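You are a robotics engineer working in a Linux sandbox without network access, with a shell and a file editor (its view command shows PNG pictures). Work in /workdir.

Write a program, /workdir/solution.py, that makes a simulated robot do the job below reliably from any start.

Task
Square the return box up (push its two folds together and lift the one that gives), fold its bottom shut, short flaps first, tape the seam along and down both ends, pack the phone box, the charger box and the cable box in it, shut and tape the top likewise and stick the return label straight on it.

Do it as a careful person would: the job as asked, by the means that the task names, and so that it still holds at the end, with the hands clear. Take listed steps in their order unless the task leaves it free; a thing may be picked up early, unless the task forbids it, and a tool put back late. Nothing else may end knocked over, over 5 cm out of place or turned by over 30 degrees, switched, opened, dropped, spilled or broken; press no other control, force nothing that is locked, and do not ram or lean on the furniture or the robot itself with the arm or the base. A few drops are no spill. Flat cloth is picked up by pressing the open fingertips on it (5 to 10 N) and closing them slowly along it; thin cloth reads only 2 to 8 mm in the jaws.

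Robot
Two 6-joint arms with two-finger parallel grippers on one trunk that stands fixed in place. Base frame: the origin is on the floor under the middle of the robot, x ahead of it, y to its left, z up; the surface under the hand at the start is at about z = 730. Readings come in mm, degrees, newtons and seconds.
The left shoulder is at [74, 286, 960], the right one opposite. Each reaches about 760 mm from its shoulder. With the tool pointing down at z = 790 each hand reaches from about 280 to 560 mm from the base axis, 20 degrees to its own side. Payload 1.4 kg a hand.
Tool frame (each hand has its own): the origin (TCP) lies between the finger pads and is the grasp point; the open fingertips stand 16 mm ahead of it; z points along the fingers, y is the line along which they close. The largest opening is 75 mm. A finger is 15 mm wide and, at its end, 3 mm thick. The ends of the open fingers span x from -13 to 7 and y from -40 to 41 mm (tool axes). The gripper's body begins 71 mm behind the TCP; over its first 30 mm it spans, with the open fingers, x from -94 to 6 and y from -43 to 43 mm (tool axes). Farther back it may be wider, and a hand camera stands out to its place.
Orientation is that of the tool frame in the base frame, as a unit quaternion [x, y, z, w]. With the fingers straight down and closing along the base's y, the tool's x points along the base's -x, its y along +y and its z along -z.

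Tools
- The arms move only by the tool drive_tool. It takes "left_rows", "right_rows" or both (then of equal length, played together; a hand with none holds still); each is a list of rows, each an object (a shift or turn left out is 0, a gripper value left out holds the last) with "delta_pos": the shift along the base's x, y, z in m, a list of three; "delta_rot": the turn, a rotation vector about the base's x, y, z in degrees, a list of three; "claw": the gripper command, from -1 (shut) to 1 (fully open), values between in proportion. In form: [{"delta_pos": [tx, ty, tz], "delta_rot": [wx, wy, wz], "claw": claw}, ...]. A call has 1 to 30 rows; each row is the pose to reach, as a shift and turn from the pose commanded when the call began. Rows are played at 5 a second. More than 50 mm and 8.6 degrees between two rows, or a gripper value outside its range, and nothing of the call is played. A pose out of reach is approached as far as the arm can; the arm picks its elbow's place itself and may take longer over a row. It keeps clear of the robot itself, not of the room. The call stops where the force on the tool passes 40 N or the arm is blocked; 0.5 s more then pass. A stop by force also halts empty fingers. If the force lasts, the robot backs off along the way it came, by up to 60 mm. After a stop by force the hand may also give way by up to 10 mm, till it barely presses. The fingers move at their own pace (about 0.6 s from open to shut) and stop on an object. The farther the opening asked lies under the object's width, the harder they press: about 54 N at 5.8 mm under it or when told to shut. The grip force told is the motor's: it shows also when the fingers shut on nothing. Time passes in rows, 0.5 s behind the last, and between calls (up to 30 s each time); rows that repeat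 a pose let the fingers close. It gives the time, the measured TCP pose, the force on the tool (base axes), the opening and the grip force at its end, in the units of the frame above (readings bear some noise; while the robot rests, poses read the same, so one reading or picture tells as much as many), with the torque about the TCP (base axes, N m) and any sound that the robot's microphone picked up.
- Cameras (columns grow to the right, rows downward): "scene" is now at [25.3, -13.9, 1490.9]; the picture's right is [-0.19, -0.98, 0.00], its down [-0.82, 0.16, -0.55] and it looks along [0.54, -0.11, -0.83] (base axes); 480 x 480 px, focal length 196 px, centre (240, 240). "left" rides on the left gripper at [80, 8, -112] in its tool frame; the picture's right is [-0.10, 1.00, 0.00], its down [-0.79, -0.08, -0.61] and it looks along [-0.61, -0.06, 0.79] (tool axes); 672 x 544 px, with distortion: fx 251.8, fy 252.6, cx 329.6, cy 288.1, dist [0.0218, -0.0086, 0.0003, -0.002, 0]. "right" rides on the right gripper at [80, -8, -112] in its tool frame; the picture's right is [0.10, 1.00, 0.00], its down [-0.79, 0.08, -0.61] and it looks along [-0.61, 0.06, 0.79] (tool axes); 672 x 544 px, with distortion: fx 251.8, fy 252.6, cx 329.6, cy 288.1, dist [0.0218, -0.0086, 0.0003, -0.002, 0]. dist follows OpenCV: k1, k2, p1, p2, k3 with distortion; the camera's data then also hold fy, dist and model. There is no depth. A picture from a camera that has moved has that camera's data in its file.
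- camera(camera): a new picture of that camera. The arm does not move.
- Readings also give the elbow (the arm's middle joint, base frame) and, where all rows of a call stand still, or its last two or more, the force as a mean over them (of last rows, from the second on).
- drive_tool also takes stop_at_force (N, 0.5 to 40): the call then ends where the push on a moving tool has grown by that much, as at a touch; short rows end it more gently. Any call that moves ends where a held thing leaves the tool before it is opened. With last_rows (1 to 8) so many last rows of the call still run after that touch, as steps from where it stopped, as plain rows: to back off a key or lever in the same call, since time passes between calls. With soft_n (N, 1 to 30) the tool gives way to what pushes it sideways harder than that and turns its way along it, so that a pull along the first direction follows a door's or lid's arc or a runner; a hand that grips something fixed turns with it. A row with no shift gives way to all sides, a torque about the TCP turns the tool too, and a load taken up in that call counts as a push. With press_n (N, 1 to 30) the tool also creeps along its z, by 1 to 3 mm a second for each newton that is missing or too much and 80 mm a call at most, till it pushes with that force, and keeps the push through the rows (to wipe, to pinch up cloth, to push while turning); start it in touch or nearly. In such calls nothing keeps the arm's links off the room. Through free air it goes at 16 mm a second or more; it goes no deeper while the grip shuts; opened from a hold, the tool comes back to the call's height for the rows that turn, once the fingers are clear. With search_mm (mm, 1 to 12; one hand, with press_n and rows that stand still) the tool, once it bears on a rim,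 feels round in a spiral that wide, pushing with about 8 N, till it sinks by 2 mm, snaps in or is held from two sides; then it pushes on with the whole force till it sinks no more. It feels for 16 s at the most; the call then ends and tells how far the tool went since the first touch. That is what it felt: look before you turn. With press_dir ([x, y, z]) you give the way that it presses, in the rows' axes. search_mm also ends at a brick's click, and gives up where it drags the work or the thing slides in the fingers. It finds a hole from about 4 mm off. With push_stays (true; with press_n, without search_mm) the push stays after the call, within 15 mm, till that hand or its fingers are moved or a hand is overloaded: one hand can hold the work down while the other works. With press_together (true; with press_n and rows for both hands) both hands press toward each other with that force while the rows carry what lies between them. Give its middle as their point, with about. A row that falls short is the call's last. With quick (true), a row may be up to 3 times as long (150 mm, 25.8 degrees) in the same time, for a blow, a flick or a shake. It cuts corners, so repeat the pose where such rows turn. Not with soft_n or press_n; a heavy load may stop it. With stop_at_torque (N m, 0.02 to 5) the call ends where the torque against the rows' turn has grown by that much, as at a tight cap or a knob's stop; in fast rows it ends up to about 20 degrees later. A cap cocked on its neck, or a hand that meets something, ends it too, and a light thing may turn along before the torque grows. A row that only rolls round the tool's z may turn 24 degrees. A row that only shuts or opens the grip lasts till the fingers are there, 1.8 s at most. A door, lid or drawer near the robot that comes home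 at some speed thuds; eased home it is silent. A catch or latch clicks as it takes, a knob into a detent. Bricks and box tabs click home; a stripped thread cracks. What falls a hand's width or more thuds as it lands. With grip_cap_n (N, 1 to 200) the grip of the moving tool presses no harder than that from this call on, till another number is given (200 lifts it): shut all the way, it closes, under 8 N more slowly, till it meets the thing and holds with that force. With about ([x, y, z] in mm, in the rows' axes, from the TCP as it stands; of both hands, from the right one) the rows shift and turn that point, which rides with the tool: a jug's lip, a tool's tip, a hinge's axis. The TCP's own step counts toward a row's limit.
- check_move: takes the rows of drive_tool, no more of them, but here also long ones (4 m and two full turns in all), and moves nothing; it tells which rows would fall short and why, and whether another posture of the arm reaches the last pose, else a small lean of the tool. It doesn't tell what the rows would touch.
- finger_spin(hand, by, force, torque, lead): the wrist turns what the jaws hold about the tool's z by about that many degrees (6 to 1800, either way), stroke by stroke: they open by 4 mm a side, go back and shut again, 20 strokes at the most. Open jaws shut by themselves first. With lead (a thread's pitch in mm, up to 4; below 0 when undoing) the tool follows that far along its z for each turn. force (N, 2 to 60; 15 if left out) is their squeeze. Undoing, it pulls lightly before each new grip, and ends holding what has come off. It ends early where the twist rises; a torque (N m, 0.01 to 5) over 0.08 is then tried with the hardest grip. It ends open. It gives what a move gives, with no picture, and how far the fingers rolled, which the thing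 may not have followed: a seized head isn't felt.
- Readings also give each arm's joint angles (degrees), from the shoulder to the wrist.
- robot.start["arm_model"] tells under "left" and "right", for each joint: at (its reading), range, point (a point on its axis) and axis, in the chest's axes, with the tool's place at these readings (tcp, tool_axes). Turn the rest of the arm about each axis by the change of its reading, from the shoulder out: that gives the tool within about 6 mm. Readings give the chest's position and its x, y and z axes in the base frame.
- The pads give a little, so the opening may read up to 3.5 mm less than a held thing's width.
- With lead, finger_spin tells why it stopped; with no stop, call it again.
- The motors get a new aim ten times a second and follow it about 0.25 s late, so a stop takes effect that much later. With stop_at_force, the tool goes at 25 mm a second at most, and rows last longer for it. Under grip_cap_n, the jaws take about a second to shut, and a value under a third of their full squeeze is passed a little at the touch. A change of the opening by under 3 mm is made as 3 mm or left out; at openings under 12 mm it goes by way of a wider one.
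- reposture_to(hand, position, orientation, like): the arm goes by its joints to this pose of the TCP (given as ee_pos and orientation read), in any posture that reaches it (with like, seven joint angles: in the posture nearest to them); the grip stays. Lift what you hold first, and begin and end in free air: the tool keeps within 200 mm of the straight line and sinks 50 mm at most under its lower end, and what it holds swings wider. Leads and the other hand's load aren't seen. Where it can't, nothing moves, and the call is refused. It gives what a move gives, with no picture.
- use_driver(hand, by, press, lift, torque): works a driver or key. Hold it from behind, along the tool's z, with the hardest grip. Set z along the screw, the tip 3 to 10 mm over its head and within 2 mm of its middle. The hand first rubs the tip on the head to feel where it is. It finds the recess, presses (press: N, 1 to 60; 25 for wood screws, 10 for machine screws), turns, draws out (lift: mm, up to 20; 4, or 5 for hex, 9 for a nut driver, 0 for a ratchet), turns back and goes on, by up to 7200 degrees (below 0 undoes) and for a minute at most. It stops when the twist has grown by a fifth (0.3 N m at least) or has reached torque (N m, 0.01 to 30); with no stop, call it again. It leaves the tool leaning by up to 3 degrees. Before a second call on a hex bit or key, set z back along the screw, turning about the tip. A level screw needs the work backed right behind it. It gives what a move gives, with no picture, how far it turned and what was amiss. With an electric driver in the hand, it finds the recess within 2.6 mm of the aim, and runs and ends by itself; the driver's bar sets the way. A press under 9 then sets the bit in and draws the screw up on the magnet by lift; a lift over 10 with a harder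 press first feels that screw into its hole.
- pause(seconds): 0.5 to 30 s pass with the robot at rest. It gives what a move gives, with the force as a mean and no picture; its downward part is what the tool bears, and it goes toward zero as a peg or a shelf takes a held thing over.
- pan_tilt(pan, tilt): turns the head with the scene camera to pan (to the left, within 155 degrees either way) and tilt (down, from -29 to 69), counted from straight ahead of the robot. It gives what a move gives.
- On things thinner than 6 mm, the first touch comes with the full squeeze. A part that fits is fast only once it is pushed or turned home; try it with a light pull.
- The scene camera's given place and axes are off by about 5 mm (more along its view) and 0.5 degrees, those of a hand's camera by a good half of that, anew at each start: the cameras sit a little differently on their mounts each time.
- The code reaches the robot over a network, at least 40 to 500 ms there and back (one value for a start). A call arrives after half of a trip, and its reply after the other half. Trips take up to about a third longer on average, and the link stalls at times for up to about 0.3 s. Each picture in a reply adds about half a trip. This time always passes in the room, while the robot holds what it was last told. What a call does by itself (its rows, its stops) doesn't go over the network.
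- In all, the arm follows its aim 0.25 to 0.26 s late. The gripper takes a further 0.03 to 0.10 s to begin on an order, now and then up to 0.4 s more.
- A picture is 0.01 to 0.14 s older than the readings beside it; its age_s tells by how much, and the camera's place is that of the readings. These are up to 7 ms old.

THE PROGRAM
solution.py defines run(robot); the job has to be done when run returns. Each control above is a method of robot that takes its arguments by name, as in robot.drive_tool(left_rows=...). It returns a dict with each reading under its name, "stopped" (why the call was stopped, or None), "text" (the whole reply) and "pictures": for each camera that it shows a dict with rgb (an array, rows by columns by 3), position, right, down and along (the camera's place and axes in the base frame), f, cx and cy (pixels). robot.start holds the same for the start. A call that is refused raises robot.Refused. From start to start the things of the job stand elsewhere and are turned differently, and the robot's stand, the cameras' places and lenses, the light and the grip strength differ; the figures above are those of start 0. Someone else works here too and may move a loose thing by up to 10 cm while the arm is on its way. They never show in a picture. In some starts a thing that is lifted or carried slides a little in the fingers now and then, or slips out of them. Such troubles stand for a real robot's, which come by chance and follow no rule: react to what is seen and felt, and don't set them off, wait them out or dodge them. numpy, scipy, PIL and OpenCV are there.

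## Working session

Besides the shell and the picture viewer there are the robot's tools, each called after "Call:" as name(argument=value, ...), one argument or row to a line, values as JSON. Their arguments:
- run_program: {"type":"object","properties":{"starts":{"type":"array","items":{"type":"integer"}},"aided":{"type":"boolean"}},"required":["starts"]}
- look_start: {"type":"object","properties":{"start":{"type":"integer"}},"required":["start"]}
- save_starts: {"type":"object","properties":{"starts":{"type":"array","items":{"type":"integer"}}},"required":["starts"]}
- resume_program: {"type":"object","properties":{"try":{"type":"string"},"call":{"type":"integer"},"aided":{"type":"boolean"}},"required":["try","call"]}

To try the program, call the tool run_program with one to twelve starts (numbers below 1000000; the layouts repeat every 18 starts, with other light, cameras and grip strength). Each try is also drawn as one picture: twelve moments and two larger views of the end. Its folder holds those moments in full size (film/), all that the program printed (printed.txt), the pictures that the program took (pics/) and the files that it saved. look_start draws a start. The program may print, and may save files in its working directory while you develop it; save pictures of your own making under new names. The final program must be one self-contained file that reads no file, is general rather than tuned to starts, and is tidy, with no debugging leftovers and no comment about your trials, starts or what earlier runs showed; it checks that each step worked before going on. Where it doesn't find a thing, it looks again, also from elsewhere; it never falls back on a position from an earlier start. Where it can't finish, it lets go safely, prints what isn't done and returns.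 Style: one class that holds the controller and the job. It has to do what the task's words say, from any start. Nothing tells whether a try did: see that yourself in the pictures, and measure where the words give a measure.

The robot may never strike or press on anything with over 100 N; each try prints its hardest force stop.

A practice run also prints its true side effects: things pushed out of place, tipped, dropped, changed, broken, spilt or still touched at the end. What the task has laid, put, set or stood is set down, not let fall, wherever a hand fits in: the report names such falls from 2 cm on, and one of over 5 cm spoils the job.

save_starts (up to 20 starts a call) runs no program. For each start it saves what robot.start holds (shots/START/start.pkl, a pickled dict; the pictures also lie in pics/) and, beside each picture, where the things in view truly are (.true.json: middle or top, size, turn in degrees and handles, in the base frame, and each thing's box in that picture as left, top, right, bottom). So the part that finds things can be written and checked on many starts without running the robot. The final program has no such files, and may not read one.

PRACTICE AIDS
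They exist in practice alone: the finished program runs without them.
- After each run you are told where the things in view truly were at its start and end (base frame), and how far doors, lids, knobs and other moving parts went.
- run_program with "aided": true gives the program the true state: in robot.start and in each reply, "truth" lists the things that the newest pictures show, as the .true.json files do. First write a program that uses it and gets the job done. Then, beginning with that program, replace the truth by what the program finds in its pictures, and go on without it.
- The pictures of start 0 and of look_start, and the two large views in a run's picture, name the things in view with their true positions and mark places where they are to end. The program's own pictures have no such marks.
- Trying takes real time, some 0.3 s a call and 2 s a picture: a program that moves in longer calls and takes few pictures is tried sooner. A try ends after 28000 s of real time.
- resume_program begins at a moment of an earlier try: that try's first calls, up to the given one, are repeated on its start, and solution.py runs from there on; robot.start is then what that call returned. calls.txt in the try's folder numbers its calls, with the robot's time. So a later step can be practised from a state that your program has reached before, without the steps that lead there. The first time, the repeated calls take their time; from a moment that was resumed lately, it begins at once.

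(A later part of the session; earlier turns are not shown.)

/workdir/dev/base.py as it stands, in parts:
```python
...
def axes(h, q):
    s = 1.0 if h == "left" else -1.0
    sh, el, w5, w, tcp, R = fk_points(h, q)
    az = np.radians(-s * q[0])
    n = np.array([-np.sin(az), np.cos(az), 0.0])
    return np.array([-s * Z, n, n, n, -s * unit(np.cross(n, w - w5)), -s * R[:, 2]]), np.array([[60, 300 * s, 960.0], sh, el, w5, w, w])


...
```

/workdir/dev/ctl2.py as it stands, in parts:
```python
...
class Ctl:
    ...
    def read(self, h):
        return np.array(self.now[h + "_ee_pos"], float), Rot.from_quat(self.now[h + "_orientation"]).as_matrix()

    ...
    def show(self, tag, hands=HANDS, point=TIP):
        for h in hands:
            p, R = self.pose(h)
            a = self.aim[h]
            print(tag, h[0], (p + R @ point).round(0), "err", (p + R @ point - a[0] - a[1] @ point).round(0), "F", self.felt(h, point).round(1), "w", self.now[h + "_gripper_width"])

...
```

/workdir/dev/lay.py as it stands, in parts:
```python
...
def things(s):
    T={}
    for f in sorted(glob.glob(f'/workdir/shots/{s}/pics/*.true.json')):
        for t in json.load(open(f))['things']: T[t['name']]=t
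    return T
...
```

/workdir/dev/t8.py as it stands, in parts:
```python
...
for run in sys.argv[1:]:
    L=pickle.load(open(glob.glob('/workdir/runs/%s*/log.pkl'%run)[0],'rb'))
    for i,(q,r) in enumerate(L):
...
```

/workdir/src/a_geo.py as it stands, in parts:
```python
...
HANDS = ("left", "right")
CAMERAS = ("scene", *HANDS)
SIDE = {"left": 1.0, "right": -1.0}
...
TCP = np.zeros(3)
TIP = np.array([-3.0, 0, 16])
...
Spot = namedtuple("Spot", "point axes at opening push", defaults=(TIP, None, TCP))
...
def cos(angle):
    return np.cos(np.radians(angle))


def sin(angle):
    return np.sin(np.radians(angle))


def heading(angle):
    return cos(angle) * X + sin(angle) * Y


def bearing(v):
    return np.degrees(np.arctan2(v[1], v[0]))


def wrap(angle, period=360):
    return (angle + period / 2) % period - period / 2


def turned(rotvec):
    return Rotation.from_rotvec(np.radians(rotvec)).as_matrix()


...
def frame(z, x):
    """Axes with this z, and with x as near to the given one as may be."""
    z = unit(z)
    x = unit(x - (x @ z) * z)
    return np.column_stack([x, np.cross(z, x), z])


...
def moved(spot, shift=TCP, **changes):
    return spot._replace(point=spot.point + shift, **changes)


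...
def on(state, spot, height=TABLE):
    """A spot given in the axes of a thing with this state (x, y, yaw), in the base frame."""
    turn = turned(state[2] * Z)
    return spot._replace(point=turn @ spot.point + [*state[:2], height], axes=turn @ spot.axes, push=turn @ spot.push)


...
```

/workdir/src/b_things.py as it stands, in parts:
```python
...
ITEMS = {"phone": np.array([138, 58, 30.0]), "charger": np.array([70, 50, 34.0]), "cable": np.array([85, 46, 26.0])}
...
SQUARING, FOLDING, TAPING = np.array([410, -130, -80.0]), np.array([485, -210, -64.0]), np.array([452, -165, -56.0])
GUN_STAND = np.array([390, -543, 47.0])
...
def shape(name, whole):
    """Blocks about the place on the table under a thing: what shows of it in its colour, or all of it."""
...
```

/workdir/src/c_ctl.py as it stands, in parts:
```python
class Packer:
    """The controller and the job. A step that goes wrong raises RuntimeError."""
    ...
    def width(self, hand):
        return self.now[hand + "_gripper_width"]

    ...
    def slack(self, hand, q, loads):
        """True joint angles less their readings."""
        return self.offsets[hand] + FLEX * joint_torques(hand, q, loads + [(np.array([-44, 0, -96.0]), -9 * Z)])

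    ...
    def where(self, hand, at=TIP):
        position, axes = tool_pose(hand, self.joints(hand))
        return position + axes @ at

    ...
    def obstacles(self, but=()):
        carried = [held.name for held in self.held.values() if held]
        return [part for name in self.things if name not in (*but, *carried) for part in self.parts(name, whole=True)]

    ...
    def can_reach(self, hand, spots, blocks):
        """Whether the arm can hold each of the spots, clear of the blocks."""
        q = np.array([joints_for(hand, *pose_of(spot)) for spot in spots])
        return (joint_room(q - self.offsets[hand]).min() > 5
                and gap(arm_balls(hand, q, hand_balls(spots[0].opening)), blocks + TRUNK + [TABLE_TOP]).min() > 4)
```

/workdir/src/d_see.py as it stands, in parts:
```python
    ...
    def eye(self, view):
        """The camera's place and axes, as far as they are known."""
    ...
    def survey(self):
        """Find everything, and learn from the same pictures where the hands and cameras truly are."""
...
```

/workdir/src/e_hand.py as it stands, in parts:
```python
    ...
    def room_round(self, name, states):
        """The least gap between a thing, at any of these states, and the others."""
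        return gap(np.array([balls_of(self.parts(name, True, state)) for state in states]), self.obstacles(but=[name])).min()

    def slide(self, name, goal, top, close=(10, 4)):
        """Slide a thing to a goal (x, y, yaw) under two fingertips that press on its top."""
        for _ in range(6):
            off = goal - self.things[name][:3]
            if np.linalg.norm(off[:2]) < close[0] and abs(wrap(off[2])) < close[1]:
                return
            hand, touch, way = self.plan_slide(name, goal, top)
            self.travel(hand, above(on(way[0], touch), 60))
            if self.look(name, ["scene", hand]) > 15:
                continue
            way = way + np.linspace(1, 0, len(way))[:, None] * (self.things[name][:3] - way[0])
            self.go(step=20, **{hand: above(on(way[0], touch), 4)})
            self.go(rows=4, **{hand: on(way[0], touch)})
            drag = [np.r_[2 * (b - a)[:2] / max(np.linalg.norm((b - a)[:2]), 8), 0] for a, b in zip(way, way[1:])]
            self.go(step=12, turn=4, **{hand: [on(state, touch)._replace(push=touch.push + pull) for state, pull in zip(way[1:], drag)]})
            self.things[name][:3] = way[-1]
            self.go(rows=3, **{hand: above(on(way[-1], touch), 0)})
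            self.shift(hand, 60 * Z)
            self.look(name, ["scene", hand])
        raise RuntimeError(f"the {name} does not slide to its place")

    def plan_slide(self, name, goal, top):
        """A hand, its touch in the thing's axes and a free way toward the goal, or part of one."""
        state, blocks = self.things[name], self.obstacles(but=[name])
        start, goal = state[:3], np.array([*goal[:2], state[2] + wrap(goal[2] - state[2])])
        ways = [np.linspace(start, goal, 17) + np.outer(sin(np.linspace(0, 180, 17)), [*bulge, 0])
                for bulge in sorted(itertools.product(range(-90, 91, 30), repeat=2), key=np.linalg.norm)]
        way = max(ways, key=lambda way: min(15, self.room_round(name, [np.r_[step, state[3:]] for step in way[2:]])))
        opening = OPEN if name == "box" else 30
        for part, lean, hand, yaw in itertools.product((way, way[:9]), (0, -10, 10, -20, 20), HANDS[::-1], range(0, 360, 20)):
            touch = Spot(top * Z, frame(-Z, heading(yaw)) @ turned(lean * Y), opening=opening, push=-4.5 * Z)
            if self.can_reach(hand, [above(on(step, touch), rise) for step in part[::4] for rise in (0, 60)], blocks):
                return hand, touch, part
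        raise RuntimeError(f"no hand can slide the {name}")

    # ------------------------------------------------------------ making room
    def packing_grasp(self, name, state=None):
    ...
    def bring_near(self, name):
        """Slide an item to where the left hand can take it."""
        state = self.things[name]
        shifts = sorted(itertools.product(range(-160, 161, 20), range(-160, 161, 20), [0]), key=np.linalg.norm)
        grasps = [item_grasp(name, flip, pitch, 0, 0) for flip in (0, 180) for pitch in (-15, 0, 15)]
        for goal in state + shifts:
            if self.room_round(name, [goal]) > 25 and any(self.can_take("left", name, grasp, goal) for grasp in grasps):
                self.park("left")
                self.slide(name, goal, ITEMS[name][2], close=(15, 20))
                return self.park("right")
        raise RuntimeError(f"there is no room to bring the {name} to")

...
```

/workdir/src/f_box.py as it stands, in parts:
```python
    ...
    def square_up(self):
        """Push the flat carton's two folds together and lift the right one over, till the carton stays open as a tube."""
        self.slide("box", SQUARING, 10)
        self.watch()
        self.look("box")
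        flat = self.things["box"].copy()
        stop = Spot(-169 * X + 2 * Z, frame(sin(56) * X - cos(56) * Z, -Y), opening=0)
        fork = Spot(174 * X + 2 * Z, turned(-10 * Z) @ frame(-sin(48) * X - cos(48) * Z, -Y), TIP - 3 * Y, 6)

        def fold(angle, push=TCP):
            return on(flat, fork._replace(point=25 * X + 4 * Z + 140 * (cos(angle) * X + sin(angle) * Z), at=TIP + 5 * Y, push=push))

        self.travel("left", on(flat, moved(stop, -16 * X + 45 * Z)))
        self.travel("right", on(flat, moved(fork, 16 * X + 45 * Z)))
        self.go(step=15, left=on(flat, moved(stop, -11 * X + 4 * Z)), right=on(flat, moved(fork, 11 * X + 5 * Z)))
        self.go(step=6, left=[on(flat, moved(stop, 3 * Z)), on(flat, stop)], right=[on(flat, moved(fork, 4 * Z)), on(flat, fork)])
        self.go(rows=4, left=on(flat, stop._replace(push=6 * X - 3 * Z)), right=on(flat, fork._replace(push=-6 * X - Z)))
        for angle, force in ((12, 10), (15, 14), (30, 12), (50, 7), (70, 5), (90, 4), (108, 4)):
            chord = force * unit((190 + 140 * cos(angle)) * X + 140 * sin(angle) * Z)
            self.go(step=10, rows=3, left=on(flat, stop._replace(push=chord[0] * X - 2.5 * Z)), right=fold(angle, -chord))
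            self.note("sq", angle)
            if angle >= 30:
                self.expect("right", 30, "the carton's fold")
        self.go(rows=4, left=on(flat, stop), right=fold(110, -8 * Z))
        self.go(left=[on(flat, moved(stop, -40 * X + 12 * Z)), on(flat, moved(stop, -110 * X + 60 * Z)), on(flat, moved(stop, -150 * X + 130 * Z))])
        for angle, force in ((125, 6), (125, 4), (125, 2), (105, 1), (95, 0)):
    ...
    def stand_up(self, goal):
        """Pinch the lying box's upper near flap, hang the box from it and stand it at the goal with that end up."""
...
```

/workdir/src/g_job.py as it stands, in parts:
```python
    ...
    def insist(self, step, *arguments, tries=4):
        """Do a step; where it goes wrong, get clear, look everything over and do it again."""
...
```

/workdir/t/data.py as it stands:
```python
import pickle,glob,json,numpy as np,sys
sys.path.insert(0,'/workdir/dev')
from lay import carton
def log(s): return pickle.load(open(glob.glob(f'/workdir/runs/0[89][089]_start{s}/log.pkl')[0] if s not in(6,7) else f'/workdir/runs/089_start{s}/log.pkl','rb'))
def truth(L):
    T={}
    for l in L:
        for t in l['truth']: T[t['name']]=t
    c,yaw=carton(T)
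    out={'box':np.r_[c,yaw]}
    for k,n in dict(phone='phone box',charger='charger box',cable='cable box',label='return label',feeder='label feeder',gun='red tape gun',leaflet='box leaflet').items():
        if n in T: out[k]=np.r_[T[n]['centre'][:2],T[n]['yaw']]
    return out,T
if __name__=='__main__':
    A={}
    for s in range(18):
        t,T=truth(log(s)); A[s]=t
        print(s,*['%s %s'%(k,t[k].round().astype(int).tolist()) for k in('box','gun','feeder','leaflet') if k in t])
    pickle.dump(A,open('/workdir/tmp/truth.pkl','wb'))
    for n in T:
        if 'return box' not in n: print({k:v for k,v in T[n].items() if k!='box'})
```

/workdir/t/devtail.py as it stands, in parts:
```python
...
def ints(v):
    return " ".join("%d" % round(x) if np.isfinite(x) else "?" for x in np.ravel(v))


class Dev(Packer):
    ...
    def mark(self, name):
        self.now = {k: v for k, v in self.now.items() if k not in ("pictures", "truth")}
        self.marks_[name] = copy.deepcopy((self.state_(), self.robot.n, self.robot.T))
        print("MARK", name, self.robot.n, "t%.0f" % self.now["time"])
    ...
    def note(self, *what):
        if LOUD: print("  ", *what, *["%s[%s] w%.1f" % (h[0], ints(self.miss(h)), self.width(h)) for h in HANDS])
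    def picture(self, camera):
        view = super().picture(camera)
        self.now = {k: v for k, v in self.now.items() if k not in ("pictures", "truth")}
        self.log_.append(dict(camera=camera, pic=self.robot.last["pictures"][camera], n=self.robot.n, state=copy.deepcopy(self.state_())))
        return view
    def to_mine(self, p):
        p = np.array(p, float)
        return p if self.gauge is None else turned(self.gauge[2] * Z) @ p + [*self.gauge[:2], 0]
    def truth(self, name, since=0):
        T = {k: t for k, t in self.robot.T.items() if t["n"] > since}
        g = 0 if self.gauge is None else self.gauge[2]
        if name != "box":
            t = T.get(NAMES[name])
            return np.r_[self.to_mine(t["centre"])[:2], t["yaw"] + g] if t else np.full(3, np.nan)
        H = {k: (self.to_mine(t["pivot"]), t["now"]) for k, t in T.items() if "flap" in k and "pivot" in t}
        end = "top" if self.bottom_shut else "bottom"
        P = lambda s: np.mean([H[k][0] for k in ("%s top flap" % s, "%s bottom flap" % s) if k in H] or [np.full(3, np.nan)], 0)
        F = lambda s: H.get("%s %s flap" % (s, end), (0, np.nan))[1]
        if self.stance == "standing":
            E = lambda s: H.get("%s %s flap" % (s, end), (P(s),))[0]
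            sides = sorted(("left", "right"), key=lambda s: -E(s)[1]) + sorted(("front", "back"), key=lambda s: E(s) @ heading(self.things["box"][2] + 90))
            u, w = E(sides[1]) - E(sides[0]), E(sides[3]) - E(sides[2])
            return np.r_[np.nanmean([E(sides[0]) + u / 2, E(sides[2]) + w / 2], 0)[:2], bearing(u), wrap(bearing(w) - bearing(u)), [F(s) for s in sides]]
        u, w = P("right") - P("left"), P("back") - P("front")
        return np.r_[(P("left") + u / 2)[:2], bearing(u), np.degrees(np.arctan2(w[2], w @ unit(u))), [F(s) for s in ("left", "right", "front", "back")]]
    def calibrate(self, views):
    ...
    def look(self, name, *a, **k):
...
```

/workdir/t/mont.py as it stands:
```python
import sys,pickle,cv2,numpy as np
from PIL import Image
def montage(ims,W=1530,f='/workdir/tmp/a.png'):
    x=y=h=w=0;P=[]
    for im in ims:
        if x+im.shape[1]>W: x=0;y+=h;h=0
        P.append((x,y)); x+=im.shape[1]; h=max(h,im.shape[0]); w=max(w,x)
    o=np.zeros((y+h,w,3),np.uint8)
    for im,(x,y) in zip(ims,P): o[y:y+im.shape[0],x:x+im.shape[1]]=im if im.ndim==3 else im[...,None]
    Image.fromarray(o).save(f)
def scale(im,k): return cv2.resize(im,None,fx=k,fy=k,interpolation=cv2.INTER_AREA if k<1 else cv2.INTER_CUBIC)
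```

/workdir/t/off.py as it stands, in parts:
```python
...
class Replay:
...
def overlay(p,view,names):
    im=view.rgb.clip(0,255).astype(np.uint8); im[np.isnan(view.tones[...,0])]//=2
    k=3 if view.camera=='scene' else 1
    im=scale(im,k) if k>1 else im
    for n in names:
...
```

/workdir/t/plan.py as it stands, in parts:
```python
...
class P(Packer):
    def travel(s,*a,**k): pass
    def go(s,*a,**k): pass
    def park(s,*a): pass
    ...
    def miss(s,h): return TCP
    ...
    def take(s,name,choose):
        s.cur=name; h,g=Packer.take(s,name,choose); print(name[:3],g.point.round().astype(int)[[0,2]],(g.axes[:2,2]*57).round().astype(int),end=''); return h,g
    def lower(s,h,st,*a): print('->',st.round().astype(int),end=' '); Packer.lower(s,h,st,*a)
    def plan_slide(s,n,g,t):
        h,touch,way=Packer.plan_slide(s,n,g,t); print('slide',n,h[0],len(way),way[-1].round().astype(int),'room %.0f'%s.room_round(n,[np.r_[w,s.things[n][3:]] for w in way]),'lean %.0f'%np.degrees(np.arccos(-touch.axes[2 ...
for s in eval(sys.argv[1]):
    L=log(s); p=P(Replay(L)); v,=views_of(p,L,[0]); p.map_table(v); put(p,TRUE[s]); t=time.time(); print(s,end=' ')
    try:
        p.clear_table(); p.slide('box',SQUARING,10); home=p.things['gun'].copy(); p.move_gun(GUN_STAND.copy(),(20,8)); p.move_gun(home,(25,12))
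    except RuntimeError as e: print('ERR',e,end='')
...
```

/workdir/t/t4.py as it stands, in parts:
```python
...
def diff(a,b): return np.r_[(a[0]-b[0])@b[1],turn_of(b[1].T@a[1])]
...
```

```bash
cd /workdir/src; python3 - <<'E'
s=open('e_hand.py').read()
i=s.index('    def slide('); j=s.index('    # ------------------------------------------------------------ making room')
s=s[:i]+'''    def slide(self, name, goal, top, slack):
        """Slide a thing under pressing fingertips to within the slack (mm, degrees) of a goal (x, y, yaw)."""
        for _ in range(8):
            off = goal - self.things[name][:3]
            if np.linalg.norm(off[:2]) < slack[0] and abs(wrap(off[2])) < slack[1]:
                return
            touches, way = self.plan_slide(name, goal, top, turn=slack[1] < 180)

            def tips(state, rise=0, push=TCP):
                return {hand: touch._replace(point=on(state, touch).point + rise * Z, push=push) for hand, touch in touches.items()}

            self.park(*(hand for hand in HANDS if hand not in touches))
            for hand, spot in tips(way[0], 60).items():
                self.travel(hand, spot)
            if self.look(name, ["scene", *touches]) > 15:
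                continue
            way += np.linspace(1, 0, len(way))[:, None] * (self.things[name][:3] - way[0])
            self.go(step=20, **tips(way[0], 4))
            self.go(rows=4, **tips(way[0], 0, -4.5 * Z))
            rows = [tips(state, 0, -4.5 * Z + np.r_[2.5 * step[:2] / max(np.linalg.norm(step[:2]), 4), 0]) for state, step in zip(way[1:], np.diff(way, axis=0))]
            self.go(step=14, **{hand: [row[hand] for row in rows] for hand in touches})
            self.go(rows=2, **{hand: moved(self.aim[hand], -self.miss(hand) * [1, 1, 0]) for hand in touches})
            self.things[name][:3] = way[-1]
            self.go(rows=3, **tips(way[-1], 2))
            self.go(**tips(way[-1], 60))
            self.look(name, ["scene", *touches])
        raise RuntimeError(f"the {name} does not slide to its place")

    def plan_slide(self, name, goal, top, turn):
        """Fingertips on the thing (two turn it, one only draws it along) and a free way toward the goal."""
        state, blocks = self.things[name], self.obstacles(but=[name])
        start, goal = state[:3], np.array([*goal[:2], state[2] + np.clip(wrap(goal[2] - state[2]), -50, 50)])
        across = 95 * heading(90 - (start[2] + goal[2]) / 2)
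        drawn = np.r_[goal[:2], start[2]]
        plans = [({"left": across, "right": -across}, goal, 17), ({"right": TCP}, drawn, 9)] if turn else [({hand: TCP}, drawn, 17) for hand in HANDS[::-1]]
        for points, end, count in plans:
            ways = [np.linspace(start, end, 17) + np.outer(sin(np.linspace(0, 180, 17)), [*bulge, 0])
                    for bulge in sorted(itertools.product(range(-90, 91, 30), repeat=2), key=np.linalg.norm)]
            way = max(ways, key=lambda way: min(20, self.room_round(name, [np.r_[step, state[3:]] for step in way[2:count]])))[:count]
            touches = {}
            for (hand, point), lean in itertools.product(points.items(), (22, 15, 8)):
                touch = Spot(point + top * Z, np.eye(3), opening=0)
                out = heading(bearing(on(way[count // 2], touch).point - [60, 300 * SIDE[hand], 0]))
                touch = touch._replace(axes=frame(sin(lean) * out - cos(lean) * Z, -out))
                if self.can_reach(hand, [touch._replace(point=on(step, touch).point + rise * Z) for step in way[::4] for rise in (0, 60)], blocks):
                    touches[hand] = touch
            if len(touches) == len(points):
                return touches, way
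        raise RuntimeError(f"no hand can slide the {name}")

'''+s[j:]
s=s.replace('''                self.park("left")
                self.slide(name, goal, ITEMS[name][2], close=(15, 20))''','''                self.slide(name, goal, ITEMS[name][2], (20, 180))''')
open('e_hand.py','w').write(s)
s=open('f_box.py').read()
s=s.replace('self.slide("box", SQUARING, 10)','self.slide("box", SQUARING, 11, (15, 6))')
open('f_box.py','w').write(s)
s=open('../t/plan.py').read()
i=s.index('    def plan_slide'); j=s.index('for s in eval')
s=s[:i]+'''    def plan_slide(s,n,g,t,turn):
        touches,way=Packer.plan_slide(s,n,g,t,turn); print('slide',n,len(way),way[-1].round().astype(int),'room %.0f'%s.room_round(n,[np.r_[w,s.things[n][3:]] for w in way[1:]]),*['%s%.0f'%(h[0],np.degrees(np.arccos(-t.axes[2,2]))) for h,t in touches.items()],end=' '); return touches,way
'''+s[j:].replace("SQUARING,10)","SQUARING,11,(15,6))").replace("; home=","\n        if len(sys.argv)>2: home=").replace("p=P(Replay(L));","p=P(Replay(L)); p.aim={h:Spot(TCP,np.eye(3)) for h in HANDS};")
s=s.replace("print(name[:3],g.point.round().astype(int)[[0,2]],(g.axes[:2,2]*57).round().astype(int),end='');","").replace("print('->',st.round().astype(int),end=' ');","")
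open('../t/plan.py','w').write(s)
s=open('../t/devtail.py').read()
s=s.replace('''        u, w = P("right") - P("left"), P("back") - P("front")
''','''        if self.things["box"][3] < 10 and "return box" in T:
            t = T["return box"]
            return np.r_[self.to_mine(t["centre"] + 70 * heading(t["yaw"]))[:2], t["yaw"] + g]
        u, w = P("right") - P("left"), P("back") - P("front")
''')
open('../t/devtail.py','w').write(s)
E
cd ../t; python3 plan.py 'range(18)'
```

```text
0 slide box 9 [ 473 -246  -90] room 50 r8 slide box 9 [ 441 -188  -90] room 72 r8 slide box 17 [ 410 -130  -80] room 104 l22 r8  t4
1 ERR no hand can slide the box t3
2 slide box 9 [ 369 -100 -125] room 103 r8 slide box 17 [ 410 -130  -80] room 101 l8 r8  t3
3 slide box 9 [ 447 -205 -119] room 31 r8 slide box 9 [ 428 -168 -119] room 44 r8 slide box 17 [ 410 -130  -80] room 62 l15 r8  t5
4 slide box 17 [ 410 -130  -80] room 39 l8 r8  t4
5 slide cable 17 [491   1 -82] room 27 r22 slide box 9 [ 463 -229  -72] room 31 r8 slide box 9 [ 437 -179  -72] room 75 r8 slide box 17 [ 410 -130  -80] room 85 l15 r8  t4
6 slide box 9 [ 410 -200  -94] room 49 r8 slide box 17 [ 410 -130  -80] room 94 l15 r8  t4
7 slide box 9 [ 448 -204 -106] room 38 r8 slide box 17 [ 410 -130  -80] room 30 l22 r8  t4
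8 slide box 9 [ 442 -213 -109] room 17 r8 slide box 9 [ 396 -171 -109] room 30 r8 slide box 17 [ 410 -130  -80] room 46 l15 r8  t4
9 slide box 9 [ 442 -165  -95] room 92 r8 slide box 17 [ 410 -130  -80] room 73 l15 r8  t4
10 slide box 9 [ 379 -232 -122] room 31 r8 slide box 17 [ 410 -130  -80] room 25 l22 r8  t3
11 slide box 9 [ 429 -180  -98] room 72 r8 slide box 17 [ 410 -130  -80] room 88 l15 r8  t3
12 slide box 9 [ 432 -221 -103] room 18 r8 slide box 17 [ 410 -130  -80] room 64 l22 r8  t3
13 slide box 9 [ 409 -201 -116] room 62 r8 slide box 17 [ 410 -130  -80] room 71 l22 r8  t3
14 slide box 9 [ 452 -202  -77] room 28 r8 slide box 17 [ 410 -130  -80] room 55 l22 r8  t3
15 slide box 9 [ 430 -204 -172] room 46 r8 slide box 9 [ 390 -167 -172] room 41 r8 slide box 17 [ 410 -130 -122] room 21 l15 r8 slide box 17 [ 410 -130  -80] room 27 l8 r8  t5
16 slide box 17 [ 410 -130  -80] room 39 l22 r8  t4
17 slide box 9 [ 428 -215 -138] room 24 r8 slide box 9 [ 419 -172 -138] room 46 r8 slide box 17 [ 410 -130  -88] room 21 l22 r8 slide box 17 [ 410 -130  -80] room 101 l8 r8  t4
```

```bash
cd /workdir/src; python3 - <<'E'
s=open('e_hand.py').read()
i=s.index('        drawn = np.r_'); j=s.index('            touches = {}')
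s=s[:i]+'''        plans = [({"left": across, "right": -across}, goal, 17)] * turn
        plans += [({hand: TCP}, np.r_[goal[:2], start[2]], count) for count in (17, 9) for hand in HANDS[::-1]]

        def room(way):
            return min(20, self.room_round(name, [np.r_[step, state[3:]] for step in way]))

        for points, end, count in plans:
            way = max(((np.linspace(start, end, 17) + np.outer(sin(np.linspace(0, 180, 17)), [*bulge, 0]))[:count]
                       for bulge in sorted(itertools.product(range(-90, 91, 30), repeat=2), key=np.linalg.norm)), key=lambda way: room(way[2:]))
'''+s[j:]
s=s.replace("(22, 15, 8)):","(22, 15, -10, 0, 8)):").replace("if len(touches) == len(points):","if len(touches) == len(points) and room(way[2:]) > min(15, room([start])):")
open('e_hand.py','w').write(s)
E
cd ../t; python3 plan.py '(0,1,5,8,12,15,17)'; cat > s1.py <<'E'
RESUME, LOUD, RETRY = ("092", "cleared"), True, False
def script(p):
    if not RESUME:
        p.survey(); p.home = p.things["gun"].copy(); p.mark("surveyed")
        p.insist(p.clear_table); p.park("left"); p.mark("cleared")
    p.insist(p.slide, "box", SQUARING, 11, (15, 6)); p.mark("slid")
    p.insist(p.move_gun, GUN_STAND.copy(), (20, 8)); p.mark("gun")
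    p.square_up(); p.mark("squared")
    p.stand_up(FOLDING); p.mark("standing")
E
../mk s1
```

```text
0 slide box 17 [ 410 -130  -90] room 50 r8 slide box 17 [ 410 -130  -80] room 114 l8 r8  t4
1 slide box 17 [ 410 -130 -122] room 15 r0 slide box 17 [ 410 -130  -80] room 13 l8 r8  t4
5 slide cable 17 [491   1 -82] room 27 r22 slide box 17 [ 410 -130  -72] room 31 r8 slide box 17 [ 410 -130  -80] room 95 l8 r8  t4
8 slide box 17 [ 410 -130 -109] room 17 r8 slide box 17 [ 410 -130  -80] room 45 l8 r8  t3
12 slide box 17 [ 410 -130 -103] room 18 r8 slide box 17 [ 410 -130  -80] room 47 l8 r8  t3
15 slide box 17 [ 410 -130 -172] room 22 r8 slide box 17 [ 410 -130 -122] room 21 l15 r8 slide box 17 [ 410 -130  -80] room 27 l8 r8  t4
17 slide box 17 [ 410 -130 -138] room 24 r8 slide box 17 [ 410 -130  -88] room 25 l15 r8 slide box 17 [ 410 -130  -80] room 101 l8 r8  t4
1317 solution.py
```

Call:
resume_program(
  try="092_start7",
  call=75,
  aided=true,
)

```text
start 7: the program ran to its end; ended at 268 s after 51 calls; force stops 0; side effects: none; picture: runs/093_start7/film.png
truly, at the start (base frame, mm): return box middle [505.0, -211.0, 732.0], turned -106.0 degrees; phone box middle [645.0, 193.0, 745.0], turned 156.0 degrees; return box inside top [467.0, -199.0, 803.0], turned -106.0 degrees; charger box middle [359.0, 53.0, 747.0], turned -37.0 degrees; cable box middle [525.0, 16.0, 743.0], turned -146.0 degrees; return label middle [647.0, 22.0, 805.0], turned -92.0 degrees; return box front bottom flap middle [427.0, -188.0, 732.0], turned to 0.0 degrees (shut 90.0, open 0.0); return box left bottom flap middle [438.0, -165.0, 738.0], turned to 0.0 degrees (shut 90.0, open 0.0); return box back bottom flap middle [388.0, -322.0, 741.0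], turned to 0.0 degrees (shut 90.0, open 0.0); return box left wall middle [512.0, -187.0, 738.0], turned to 2.0 degrees (shut 90.0, open 0.0); return box back wall middle [466.0, -345.0, 741.0], turned to 178.0 degrees (shut 90.0, open 0.0); return box left top flap middle [587.0, -209.0, 738.0], turned to 0.0 degrees (shut 90.0, open 0.0); return box front top flap middle [583.0, -234.0, 732.0], turned to 0.0 degrees (shut 90.0, open 0.0); return box back top flap middle [544.0, -368.0, 741.0], turned to 0.0 degrees (shut 90.0, open 0.0); label feeder middle [673.0, 21.0, 767.0], turned -92.0 degrees
truly, at the end (base frame, mm): return box middle [406.0, -73.0, 732.0], turned -83.0 degrees; phone box middle [357.0, 201.0, 745.0], turned 180.0 degrees; return box inside top [366.0, -77.0, 803.0], turned -83.0 degrees; charger box middle [500.0, 197.0, 747.0], turned 0.0 degrees; cable box middle [332.0, 288.0, 743.0], turned -1.0 degrees; return label middle [647.0, 22.0, 805.0], turned -92.0 degrees; return box left wall middle [403.0, -48.0, 738.0], turned to 2.0 degrees (shut 90.0, open 0.0); return box right wall middle [424.0, -237.0, 734.0], turned to 2.0 degrees (shut 90.0, open 0.0); return box back wall middle [421.0, -212.0, 741.0], turned to 178.0 degrees (shut 90.0, open 0.0); return box right bottom flap middle [347.0, -245.0, 734.0], turned to 0.0 degrees (shut 90.0, open 0.0); return box left bottom flap middle [326.0, -57.0, 738.0], turned to 0.0 degrees (shut 90.0, open 0.0); return box back bottom flap middle [341.0, -221.0, 741.0], turned to 0.0 degrees (shut 90.0, open 0.0); return box left top flap middle [480.0, -39.0, 738.0], turned to 0.0 degrees (shut 90.0, open 0.0); return box right top flap middle [501.0, -228.0, 734.0], turned to 0.0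 degrees (shut 90.0, open 0.0); return box front bottom flap middle [325.0, -82.0, 732.0], turned to 0.1 degrees (shut 90.0, open 0.0); return box back top flap middle [502.0, -202.0, 741.0], turned to 0.0 degrees (shut 90.0, open 0.0)
truly, parts that move: return box front bottom flap turns from 90 (shut) to 0 (open) degrees: 0 at the start, 0 to 0.1 on the way, 0.1 at the end; return box left bottom flap turns from 90 (shut) to 0 (open) degrees: 0 at the start, 0 to 0 on the way, 0 at the end; return box back bottom flap turns from 90 (shut) to 0 (open) degrees: 0 at the start, 0 to 0 on the way, 0 at the end; return box left wall turns from 90 (shut) to 0 (open) degrees: 2 at the start, 2 to 2 on the way, 2 at the end; return box back wall turns from 90 (shut) to 0 (open) degrees: 178 at the start, 178 to 178 on the way, 178 at the end; return box left top flap turns from 90 (shut) to 0 (open) degrees: 0 at the start, 0 to 0 on the way, 0 at the end; return box front top flap turns from 90 (shut) to 0 (open) degrees: 0 at the start, 0 to 0 on the way, 0 at the end; return box back top flap turns from 90 (shut) to 0 (open) degrees: 0 at the start, 0 to 0 on the way, 0 at the end
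look#0 box  485 -274 -106 2 0 0 0 0 | err -1 2 0 | exp -1 -3 0 | 0.81 197
look#2 box  424 -155 -110 2 0 0 0 0 | err 2 4 0 | exp -14 25 4 | 0.78 207
look#4 box  422 -158 -110 2 0 0 0 0 | err 1 1 0 | exp 2 3 0 | 0.78 313
look#7 box  412 -131 -83 2 0 0 0 0 | err 0 0 0 | exp -2 1 3 | 0.69 302
MARK slid 101 t218
look#10 gun  510 -578 -5 | err 4 -1 0 | exp -4 5 1 | 0.88 105
look#11 gun  395 -537 47 | err 4 5 0 | exp -5 -6 0 | 0.86 102
MARK gun 113 t241
look#12 box  412 -129 -83 2 0 0 0 0 | err 0 2 0 | exp 0 -2 0 | 0.88 328
   sq 12 l[0 -16 8] w0.0 r[-14 35 11] w6.0
   sq 15 l[0 -26 15] w0.0 r[-21 47 18] w6.0
   sq 30 l[1 -24 14] w0.0 r[-18 37 10] w6.0
ERR 126 RuntimeError("the right hand lost the carton's fold") [('script', 1316), ('square_up', 1103), ('expect', 1079)]
end 126 t268 cpu 5
```

```bash
cd /workdir; python3 - <<'E'
def sub(f,a,b):
    s=open(f).read(); assert a in s,(f,a); open(f,'w').write(s.replace(a,b,1))
sub('src/f_box.py','''        self.go(rows=4, left=on(flat, stop._replace(push=6 * X - 3 * Z)), right=on(flat, fork._replace(push=-6 * X - Z)))
''','''        self.note("touch", self.where("left"), self.where("right", TIP - 3 * Y))
        self.go(rows=4, left=on(flat, stop._replace(push=6 * X - 3 * Z)), right=on(flat, fork._replace(push=-6 * X - Z)))
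        self.note("push", self.where("left"), self.where("right", TIP - 3 * Y))
''')
sub('t/devtail.py','''        if LOUD: print("  ", *what, *["%s[%s] w%.1f" % (h[0], ints(self.miss(h)), self.width(h)) for h in HANDS])''',
'''        if LOUD: print("  ", *what, *["%s[%s] w%.1f" % (h[0], ints(self.miss(h) @ turned(self.things["box"][2] * Z)), self.width(h)) for h in HANDS], *self.heard)
        if what[0] in PEEK:
            for c in CAMERAS: self.picture(c)''')
sub('t/devtail.py','''NAMES = ''','''PEEK = ()
NAMES = ''')
E
cat > t/s1.py <<'E'
RESUME, LOUD, RETRY, PEEK = ("093", "gun"), True, False, ("touch","push")
def script(p):
    print(p.offsets)
    p.square_up(); p.mark("squared")
    p.stand_up(FOLDING); p.mark("standing")
E
./mk s1; grep -h "touch" runs/01[6-9]*/printed.txt | head; grep -n "def go" -A12 dev/e1[0-2].py | head -40
```

```text
1318 solution.py
touch l [416.  89. 734.] err [0. 1. 2.] F [-0.9  1.5 -0.2] w 0.0
touch r [ 399. -256.  738.] err [ 2. -4.  4.] F [-0.6 -2.5  2.7] w 6.0
touch l [416.  89. 734.] err [1. 1. 2.] F [-0.6  1.2 -0. ] w 0.0
touch r [ 399. -256.  739.] err [ 2. -3.  4.] F [-0.5 -2.3  2.3] w 6.0
touch l [416.  89. 734.] err [0. 1. 2.] F [-0.9  1.5 -0.2] w 0.0
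touch r [ 399. -256.  738.] err [ 2. -4.  4.] F [-0.6 -2.5  2.7] w 6.0
dev/e10.py:4:def go(c, robot):
dev/e10.py-5-    P = np.array([400, 0, 900.0])
dev/e10.py-6-    c.go("left", *at([400, 130, 900], frame([0, -1, -1], -X)), claw=1)
dev/e10.py-7-    for name, z, x, w in (("side", [0, 0, -1], [-.0, -1, 0], 1), ("face", [0, 0, -1], [-1, 0, 0], -0.8)):
dev/e10.py-8-        c.swing("right", *at(P + [0, -60, 0], frame(z, x)), w)
dev/e10.py-9-        for cam in ([370, 70, 900], [320, 50, 870]):
dev/e10.py-10-            try:
dev/e10.py-11-                p, R = c.look_pose("left", np.array(cam, float), P + [0, -60, 15], off=0)
dev/e10.py-12-                print(name, ik("left", p, R))
dev/e10.py-13-            except Exception as e: print(e)
--
dev/e11.py:4:def go(c, robot):
dev/e11.py-5-    if not square(c, 146): return
dev/e11.py-6-    c.mark("squared")
dev/e11.py-7-    m = body(c); u = dirn(c.T["return box"]["yaw"])
dev/e11.py-8-    flip(c, m, u, 90, np.r_[m[:2], 846])
dev/e11.py-9-    c.mark("standing")
dev/e11.py-10-    c.snap("left"); c.snap("right")
--
dev/e12.py:4:def go(c, robot):
dev/e12.py-5-    m, u = flat(c)
dev/e12.py-6-    t = np.radians(45)
dev/e12.py-7-    RL = frame(-Z * np.cos(t) + u * np.sin(t), -X)
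dev/e12.py-8-    A = m - 165 * u
dev/e12.py-9-    c.go("left", *at(A - 15 * u + 30 * Z, RL), claw=-1)
dev/e12.py-10-    c.go("left", *at(A - 3 * u + 3 * Z, RL), step=8)
dev/e12.py-11-    c.loads["left"] = [(TIP, 8 * Z)]
dev/e12.py-12-    c.grip("left", None)
dev/e12.py-13-    for name, R, w in (("closed", DOWN, -1), ("closed y+", rot(X, 40) @ DOWN, -1), ("closed -x", rot(Y, -30) @ DOWN, -1), ("closed +x", rot(Y, 25) @ DOWN, -1), ("open", DOWN, 0.4), ("open -x", rot(Y, -30) @ DOWN, 0.4), ("open +x", rot(Y, 25) @ DOWN, 0.4)):
dev/e12.py-14-        p = m + 125 * u + 15 * Z
dev/e12.py-15-        c.go("right", *at(p + 25 * Z, R), claw=w, n=4)
dev/e12.py-16-        c.go("right", *at(p + 2 * Z, R), step=8)
```

Call:
resume_program(
  try="093_start7",
  call=113,
  aided=true,
)

```text
start 7: the program ran to its end; ended at 331 s after 51 calls; force stops 0; side effects: none; picture: runs/094_start7/film.png
truly, at the start (base frame, mm): return box middle [505.0, -211.0, 732.0], turned -106.0 degrees; phone box middle [645.0, 193.0, 745.0], turned 156.0 degrees; return box inside top [467.0, -199.0, 803.0], turned -106.0 degrees; charger box middle [359.0, 53.0, 747.0], turned -37.0 degrees; cable box middle [525.0, 16.0, 743.0], turned -146.0 degrees; return label middle [647.0, 22.0, 805.0], turned -92.0 degrees; return box front bottom flap middle [427.0, -188.0, 732.0], turned to 0.0 degrees (shut 90.0, open 0.0); return box left bottom flap middle [438.0, -165.0, 738.0], turned to 0.0 degrees (shut 90.0, open 0.0); return box back bottom flap middle [388.0, -322.0, 741.0], turned to 0.0 degrees (shut 90.0, open 0.0); return box left wall middle [512.0, -187.0, 738.0], turned to 2.0 degrees (shut 90.0, open 0.0); return box back wall middle [466.0, -345.0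, 741.0], turned to 178.0 degrees (shut 90.0, open 0.0); return box left top flap middle [587.0, -209.0, 738.0], turned to 0.0 degrees (shut 90.0, open 0.0); return box front top flap middle [583.0, -234.0, 732.0], turned to 0.0 degrees (shut 90.0, open 0.0); return box back top flap middle [544.0, -368.0, 741.0], turned to 0.0 degrees (shut 90.0, open 0.0); label feeder middle [673.0, 21.0, 767.0], turned -92.0 degrees
truly, at the end (base frame, mm): return box middle [402.0, -197.0, 846.0], turned -64.0 degrees; phone box middle [356.0, 207.0, 745.0], turned -177.0 degrees; return box inside top [466.0, -166.0, 886.0], turned -64.0 degrees; charger box middle [500.0, 204.0, 747.0], turned -7.0 degrees; cable box middle [332.0, 288.0, 743.0], turned -1.0 degrees; return label middle [647.0, 22.0, 805.0], turned -92.0 degrees; red tape gun middle [389.0, -544.0, 759.0], turned 46.0 degrees; return box right bottom flap middle [514.0, -277.0, 924.0], turned to -0.9 degrees (shut 90.0, open 0.0); return box front bottom flap middle [402.0, -197.0, 928.0], turned to 0.1 degrees (shut 90.0, open 0.0); return box right wall middle [515.0, -276.0, 846.0], turned to 69.9 degrees (shut 90.0, open 0.0); return box left bottom flap middle [431.0, -102.0, 924.0], turned to 0.0 degrees (shut 90.0, open 0.0); return box right top flap middle [514.0, -276.0, 769.0], turned to 0.2 degrees (shut 90.0, open 0.0); return box back bottom flap middle [544.0, -181.0, 928.0], turned to 0.9 degrees (shut 90.0, open 0.0); return box left wall middle [431.0, -102.0, 846.0], turned to 69.9 degrees (shut 90.0, open 0.0); return box front top flap middle [402.0, -197.0, 765.0], turned to 0.2 degrees (shut 90.0, open 0.0); return box back wall middle [544.0, -181.0, 846.0], turned to 110.1 degrees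 (shut 90.0, open 0.0)
truly, parts that move: return box front bottom flap turns from 90 (shut) to 0 (open) degrees: 0 at the start, 0 to 0.1 on the way, 0.1 at the end; return box left bottom flap turns from 90 (shut) to 0 (open) degrees: 0 at the start, 0 to 0 on the way, 0 at the end; return box back bottom flap turns from 90 (shut) to 0 (open) degrees: 0 at the start, -17.5 to 10.6 on the way, 0.9 at the end; return box left wall turns from 90 (shut) to 0 (open) degrees: 2 at the start, 2 to 125.7 on the way, 69.9 at the end; return box back wall turns from 90 (shut) to 0 (open) degrees: 178 at the start, 54.3 to 178 on the way, 110.1 at the end; return box left top flap turns from 90 (shut) to 0 (open) degrees: 0 at the start, 0 to 0 on the way, 0 at the end; return box front top flap turns from 90 (shut) to 0 (open) degrees: 0 at the start, 0 to 0.2 on the way, 0.2 at the end; return box back top flap turns from 90 (shut) to 0 (open) degrees: 0 at the start, 0 to 6.6 on the way, 0.6 at the end
{'left': array([-0.8,  0.4, -1. ,  1.6, -1.2, -0.7]), 'right': array([ 0.2,  0. , -0.6,  0.3, -0. ,  0.5])}
look#0 box  412 -129 -83 2 0 0 0 0 | err 0 3 0 | exp 0 -2 0 | 0.88 328
   touch [388.8  39.2 734.4] [ 432.5 -302.2  733.1] l[-1 -1 2] w0.0 r[0 -3 1] w6.0
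   push [389.7  34.7 733.2] [ 432.2 -294.1  735.3] l[4 -1 1] w0.0 r[-8 -2 3] w5.7
   sq 12 l[4 -1 2] w0.0 r[-4 -2 0] w5.4
   sq 15 l[5 -1 2] w0.0 r[-6 -3 1] w5.4
   sq 30 l[5 -1 2] w0.0 r[-5 -3 1] w5.4
   sq 50 l[3 -1 1] w0.0 r[-4 -3 -1] w5.7
   sq 70 l[3 -1 0] w0.0 r[-5 -2 1] w6.0
   sq 90 l[3 -1 0] w0.0 r[-5 -1 1] w6.0
   sq 108 l[3 -1 0] w0.0 r[-4 -3 2] w6.0
look#9 box  405 -73 -83 75 0 3 -2 0 | err 1 0 0 -1 0 3 -2 0 | exp 0 6 1 | 0.93 300
MARK squared 149 t297
   bite l[1 0 -1] w0.0 r[0 4 7] w2.7
look#12 box  474 -187 -65 71 -2 1 2 1 | err 1 0 -1 0 -2 2 2 0 | exp 11 -23 1 | 0.82 305
MARK standing 164 t329
end 164 t329 cpu 2
```

```bash
cd /workdir; sed -n 118,128p runs/093_start7/calls.txt | cut -c1-200; ls runs/094_start7/film; cat > t/show.py <<'E'
# show.py run first[,last] [scale]: overlays of logged looks
exec(open('/workdir/t/off.py').read())
import types
sys.modules["devspot"] = types.ModuleType("devspot"); sys.modules["devspot"].Spot = Spot
def load(run): return pickle.load(open(glob.glob('/workdir/runs/%s*/log.pkl'%run)[0],'rb'))
def restore(l):
    p=Packer.__new__(Packer); p.__dict__.update(copy.deepcopy(l['state'])); p.robot=Replay([dict(now=p.now)])
    return p
def view(p,l):
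    p.robot.pic=dict(l['pic'],rgb=cv2.imdecode(l['pic']['rgb'],1)); return p.picture(l['camera'])
import copy
if __name__=='__main__':
    L=load(sys.argv[1]); ims=[]; k=float(sys.argv[3]) if len(sys.argv)>3 else .75
    for i in eval(sys.argv[2]):
        l=L[i]; p=restore(l); v=view(p,l)
        if 'found' in l: p.things[l['name']]=l['found']
        im=overlay(p,v,[l.get('name','box')] if len(sys.argv)<5 else sys.argv[4].split())
        if l['camera']=='scene': im=np.ascontiguousarray(im[100:644,200:872])
        cv2.putText(im,str(i),(5,25),0,.8,(255,255,0),2); ims.append(scale(im,k))
    montage(ims)
E
cd t; python3 show.py 094 '4,5,9,10,11,12,13,14' .56
```

```text
118 250.7 s camera
119 255.5 s drive_tool
120 259.1 s drive_tool
121 260.5 s drive_tool
122 261.8 s drive_tool
123 263.4 s drive_tool
124 264.8 s drive_tool
125 266.2 s drive_tool
126 267.7 s drive_tool
00_169s.png
01_178s.png
02_203s.png
03_214s.png
04_226s.png
05_250s.png
06_262s.png
07_281s.png
08_297s.png
09_298s.png
10_330s.png
11_331s.png
```

View /workdir/tmp/a.png

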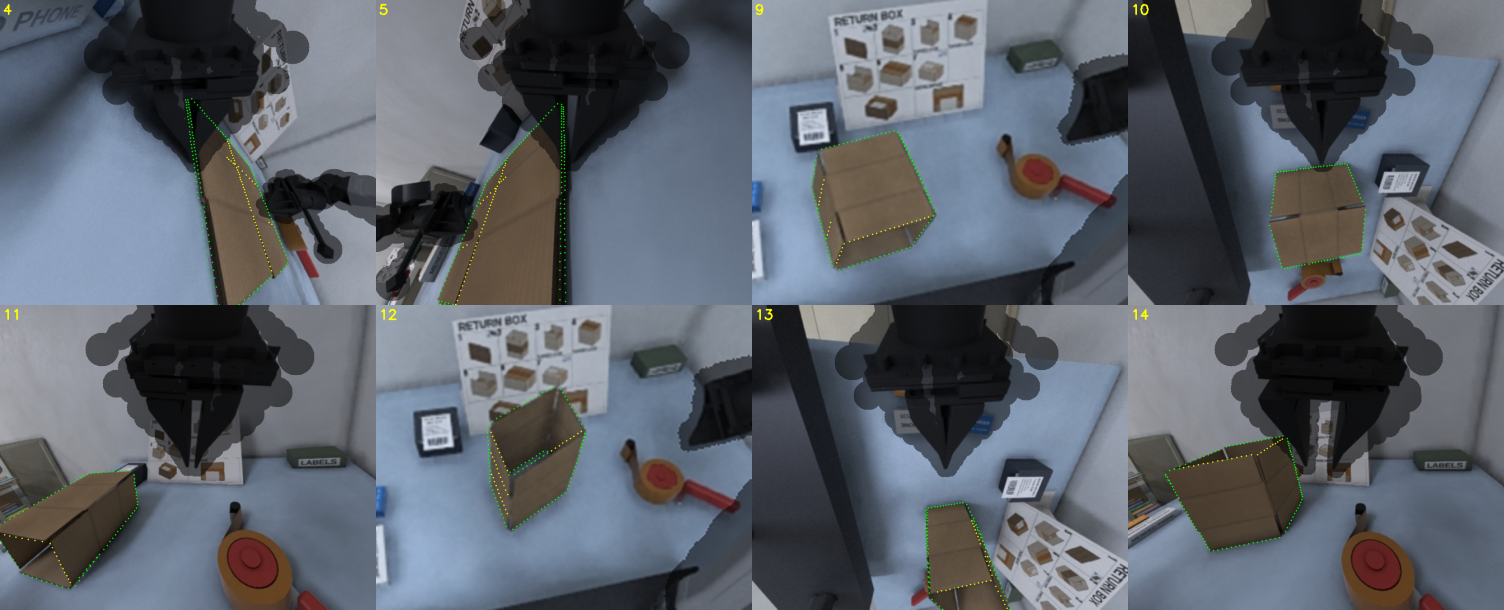

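```bash
cd /workdir/t; python3 - <<'E'
from mont import *
import glob
F=sorted(glob.glob('/workdir/runs/094_start7/film/*'))
ims=[np.array(Image.open(f).convert('RGB')) for f in F[6:9]]
print(ims[0].shape)
montage([scale(i,760/i.shape[1]) for i in ims[:2]])
E
python3 - <<'E'
exec(open('/workdir/t/show.py').read().split("if __name__")[0])
L=load('094')
for i in (0,9,12): print(i,[(k,L[i]['T'][k]['centre']) for k in ('phone box','charger box') if k in L[i]['T']])
E
```

```text
(400, 640, 3)
0 [('phone box', [357.0, 201.0, 745.0]), ('charger box', [500.0, 197.0, 747.0])]
9 [('phone box', [356.0, 207.0, 745.0]), ('charger box', [500.0, 204.0, 747.0])]
12 [('phone box', [356.0, 207.0, 745.0]), ('charger box', [500.0, 204.0, 747.0])]
```

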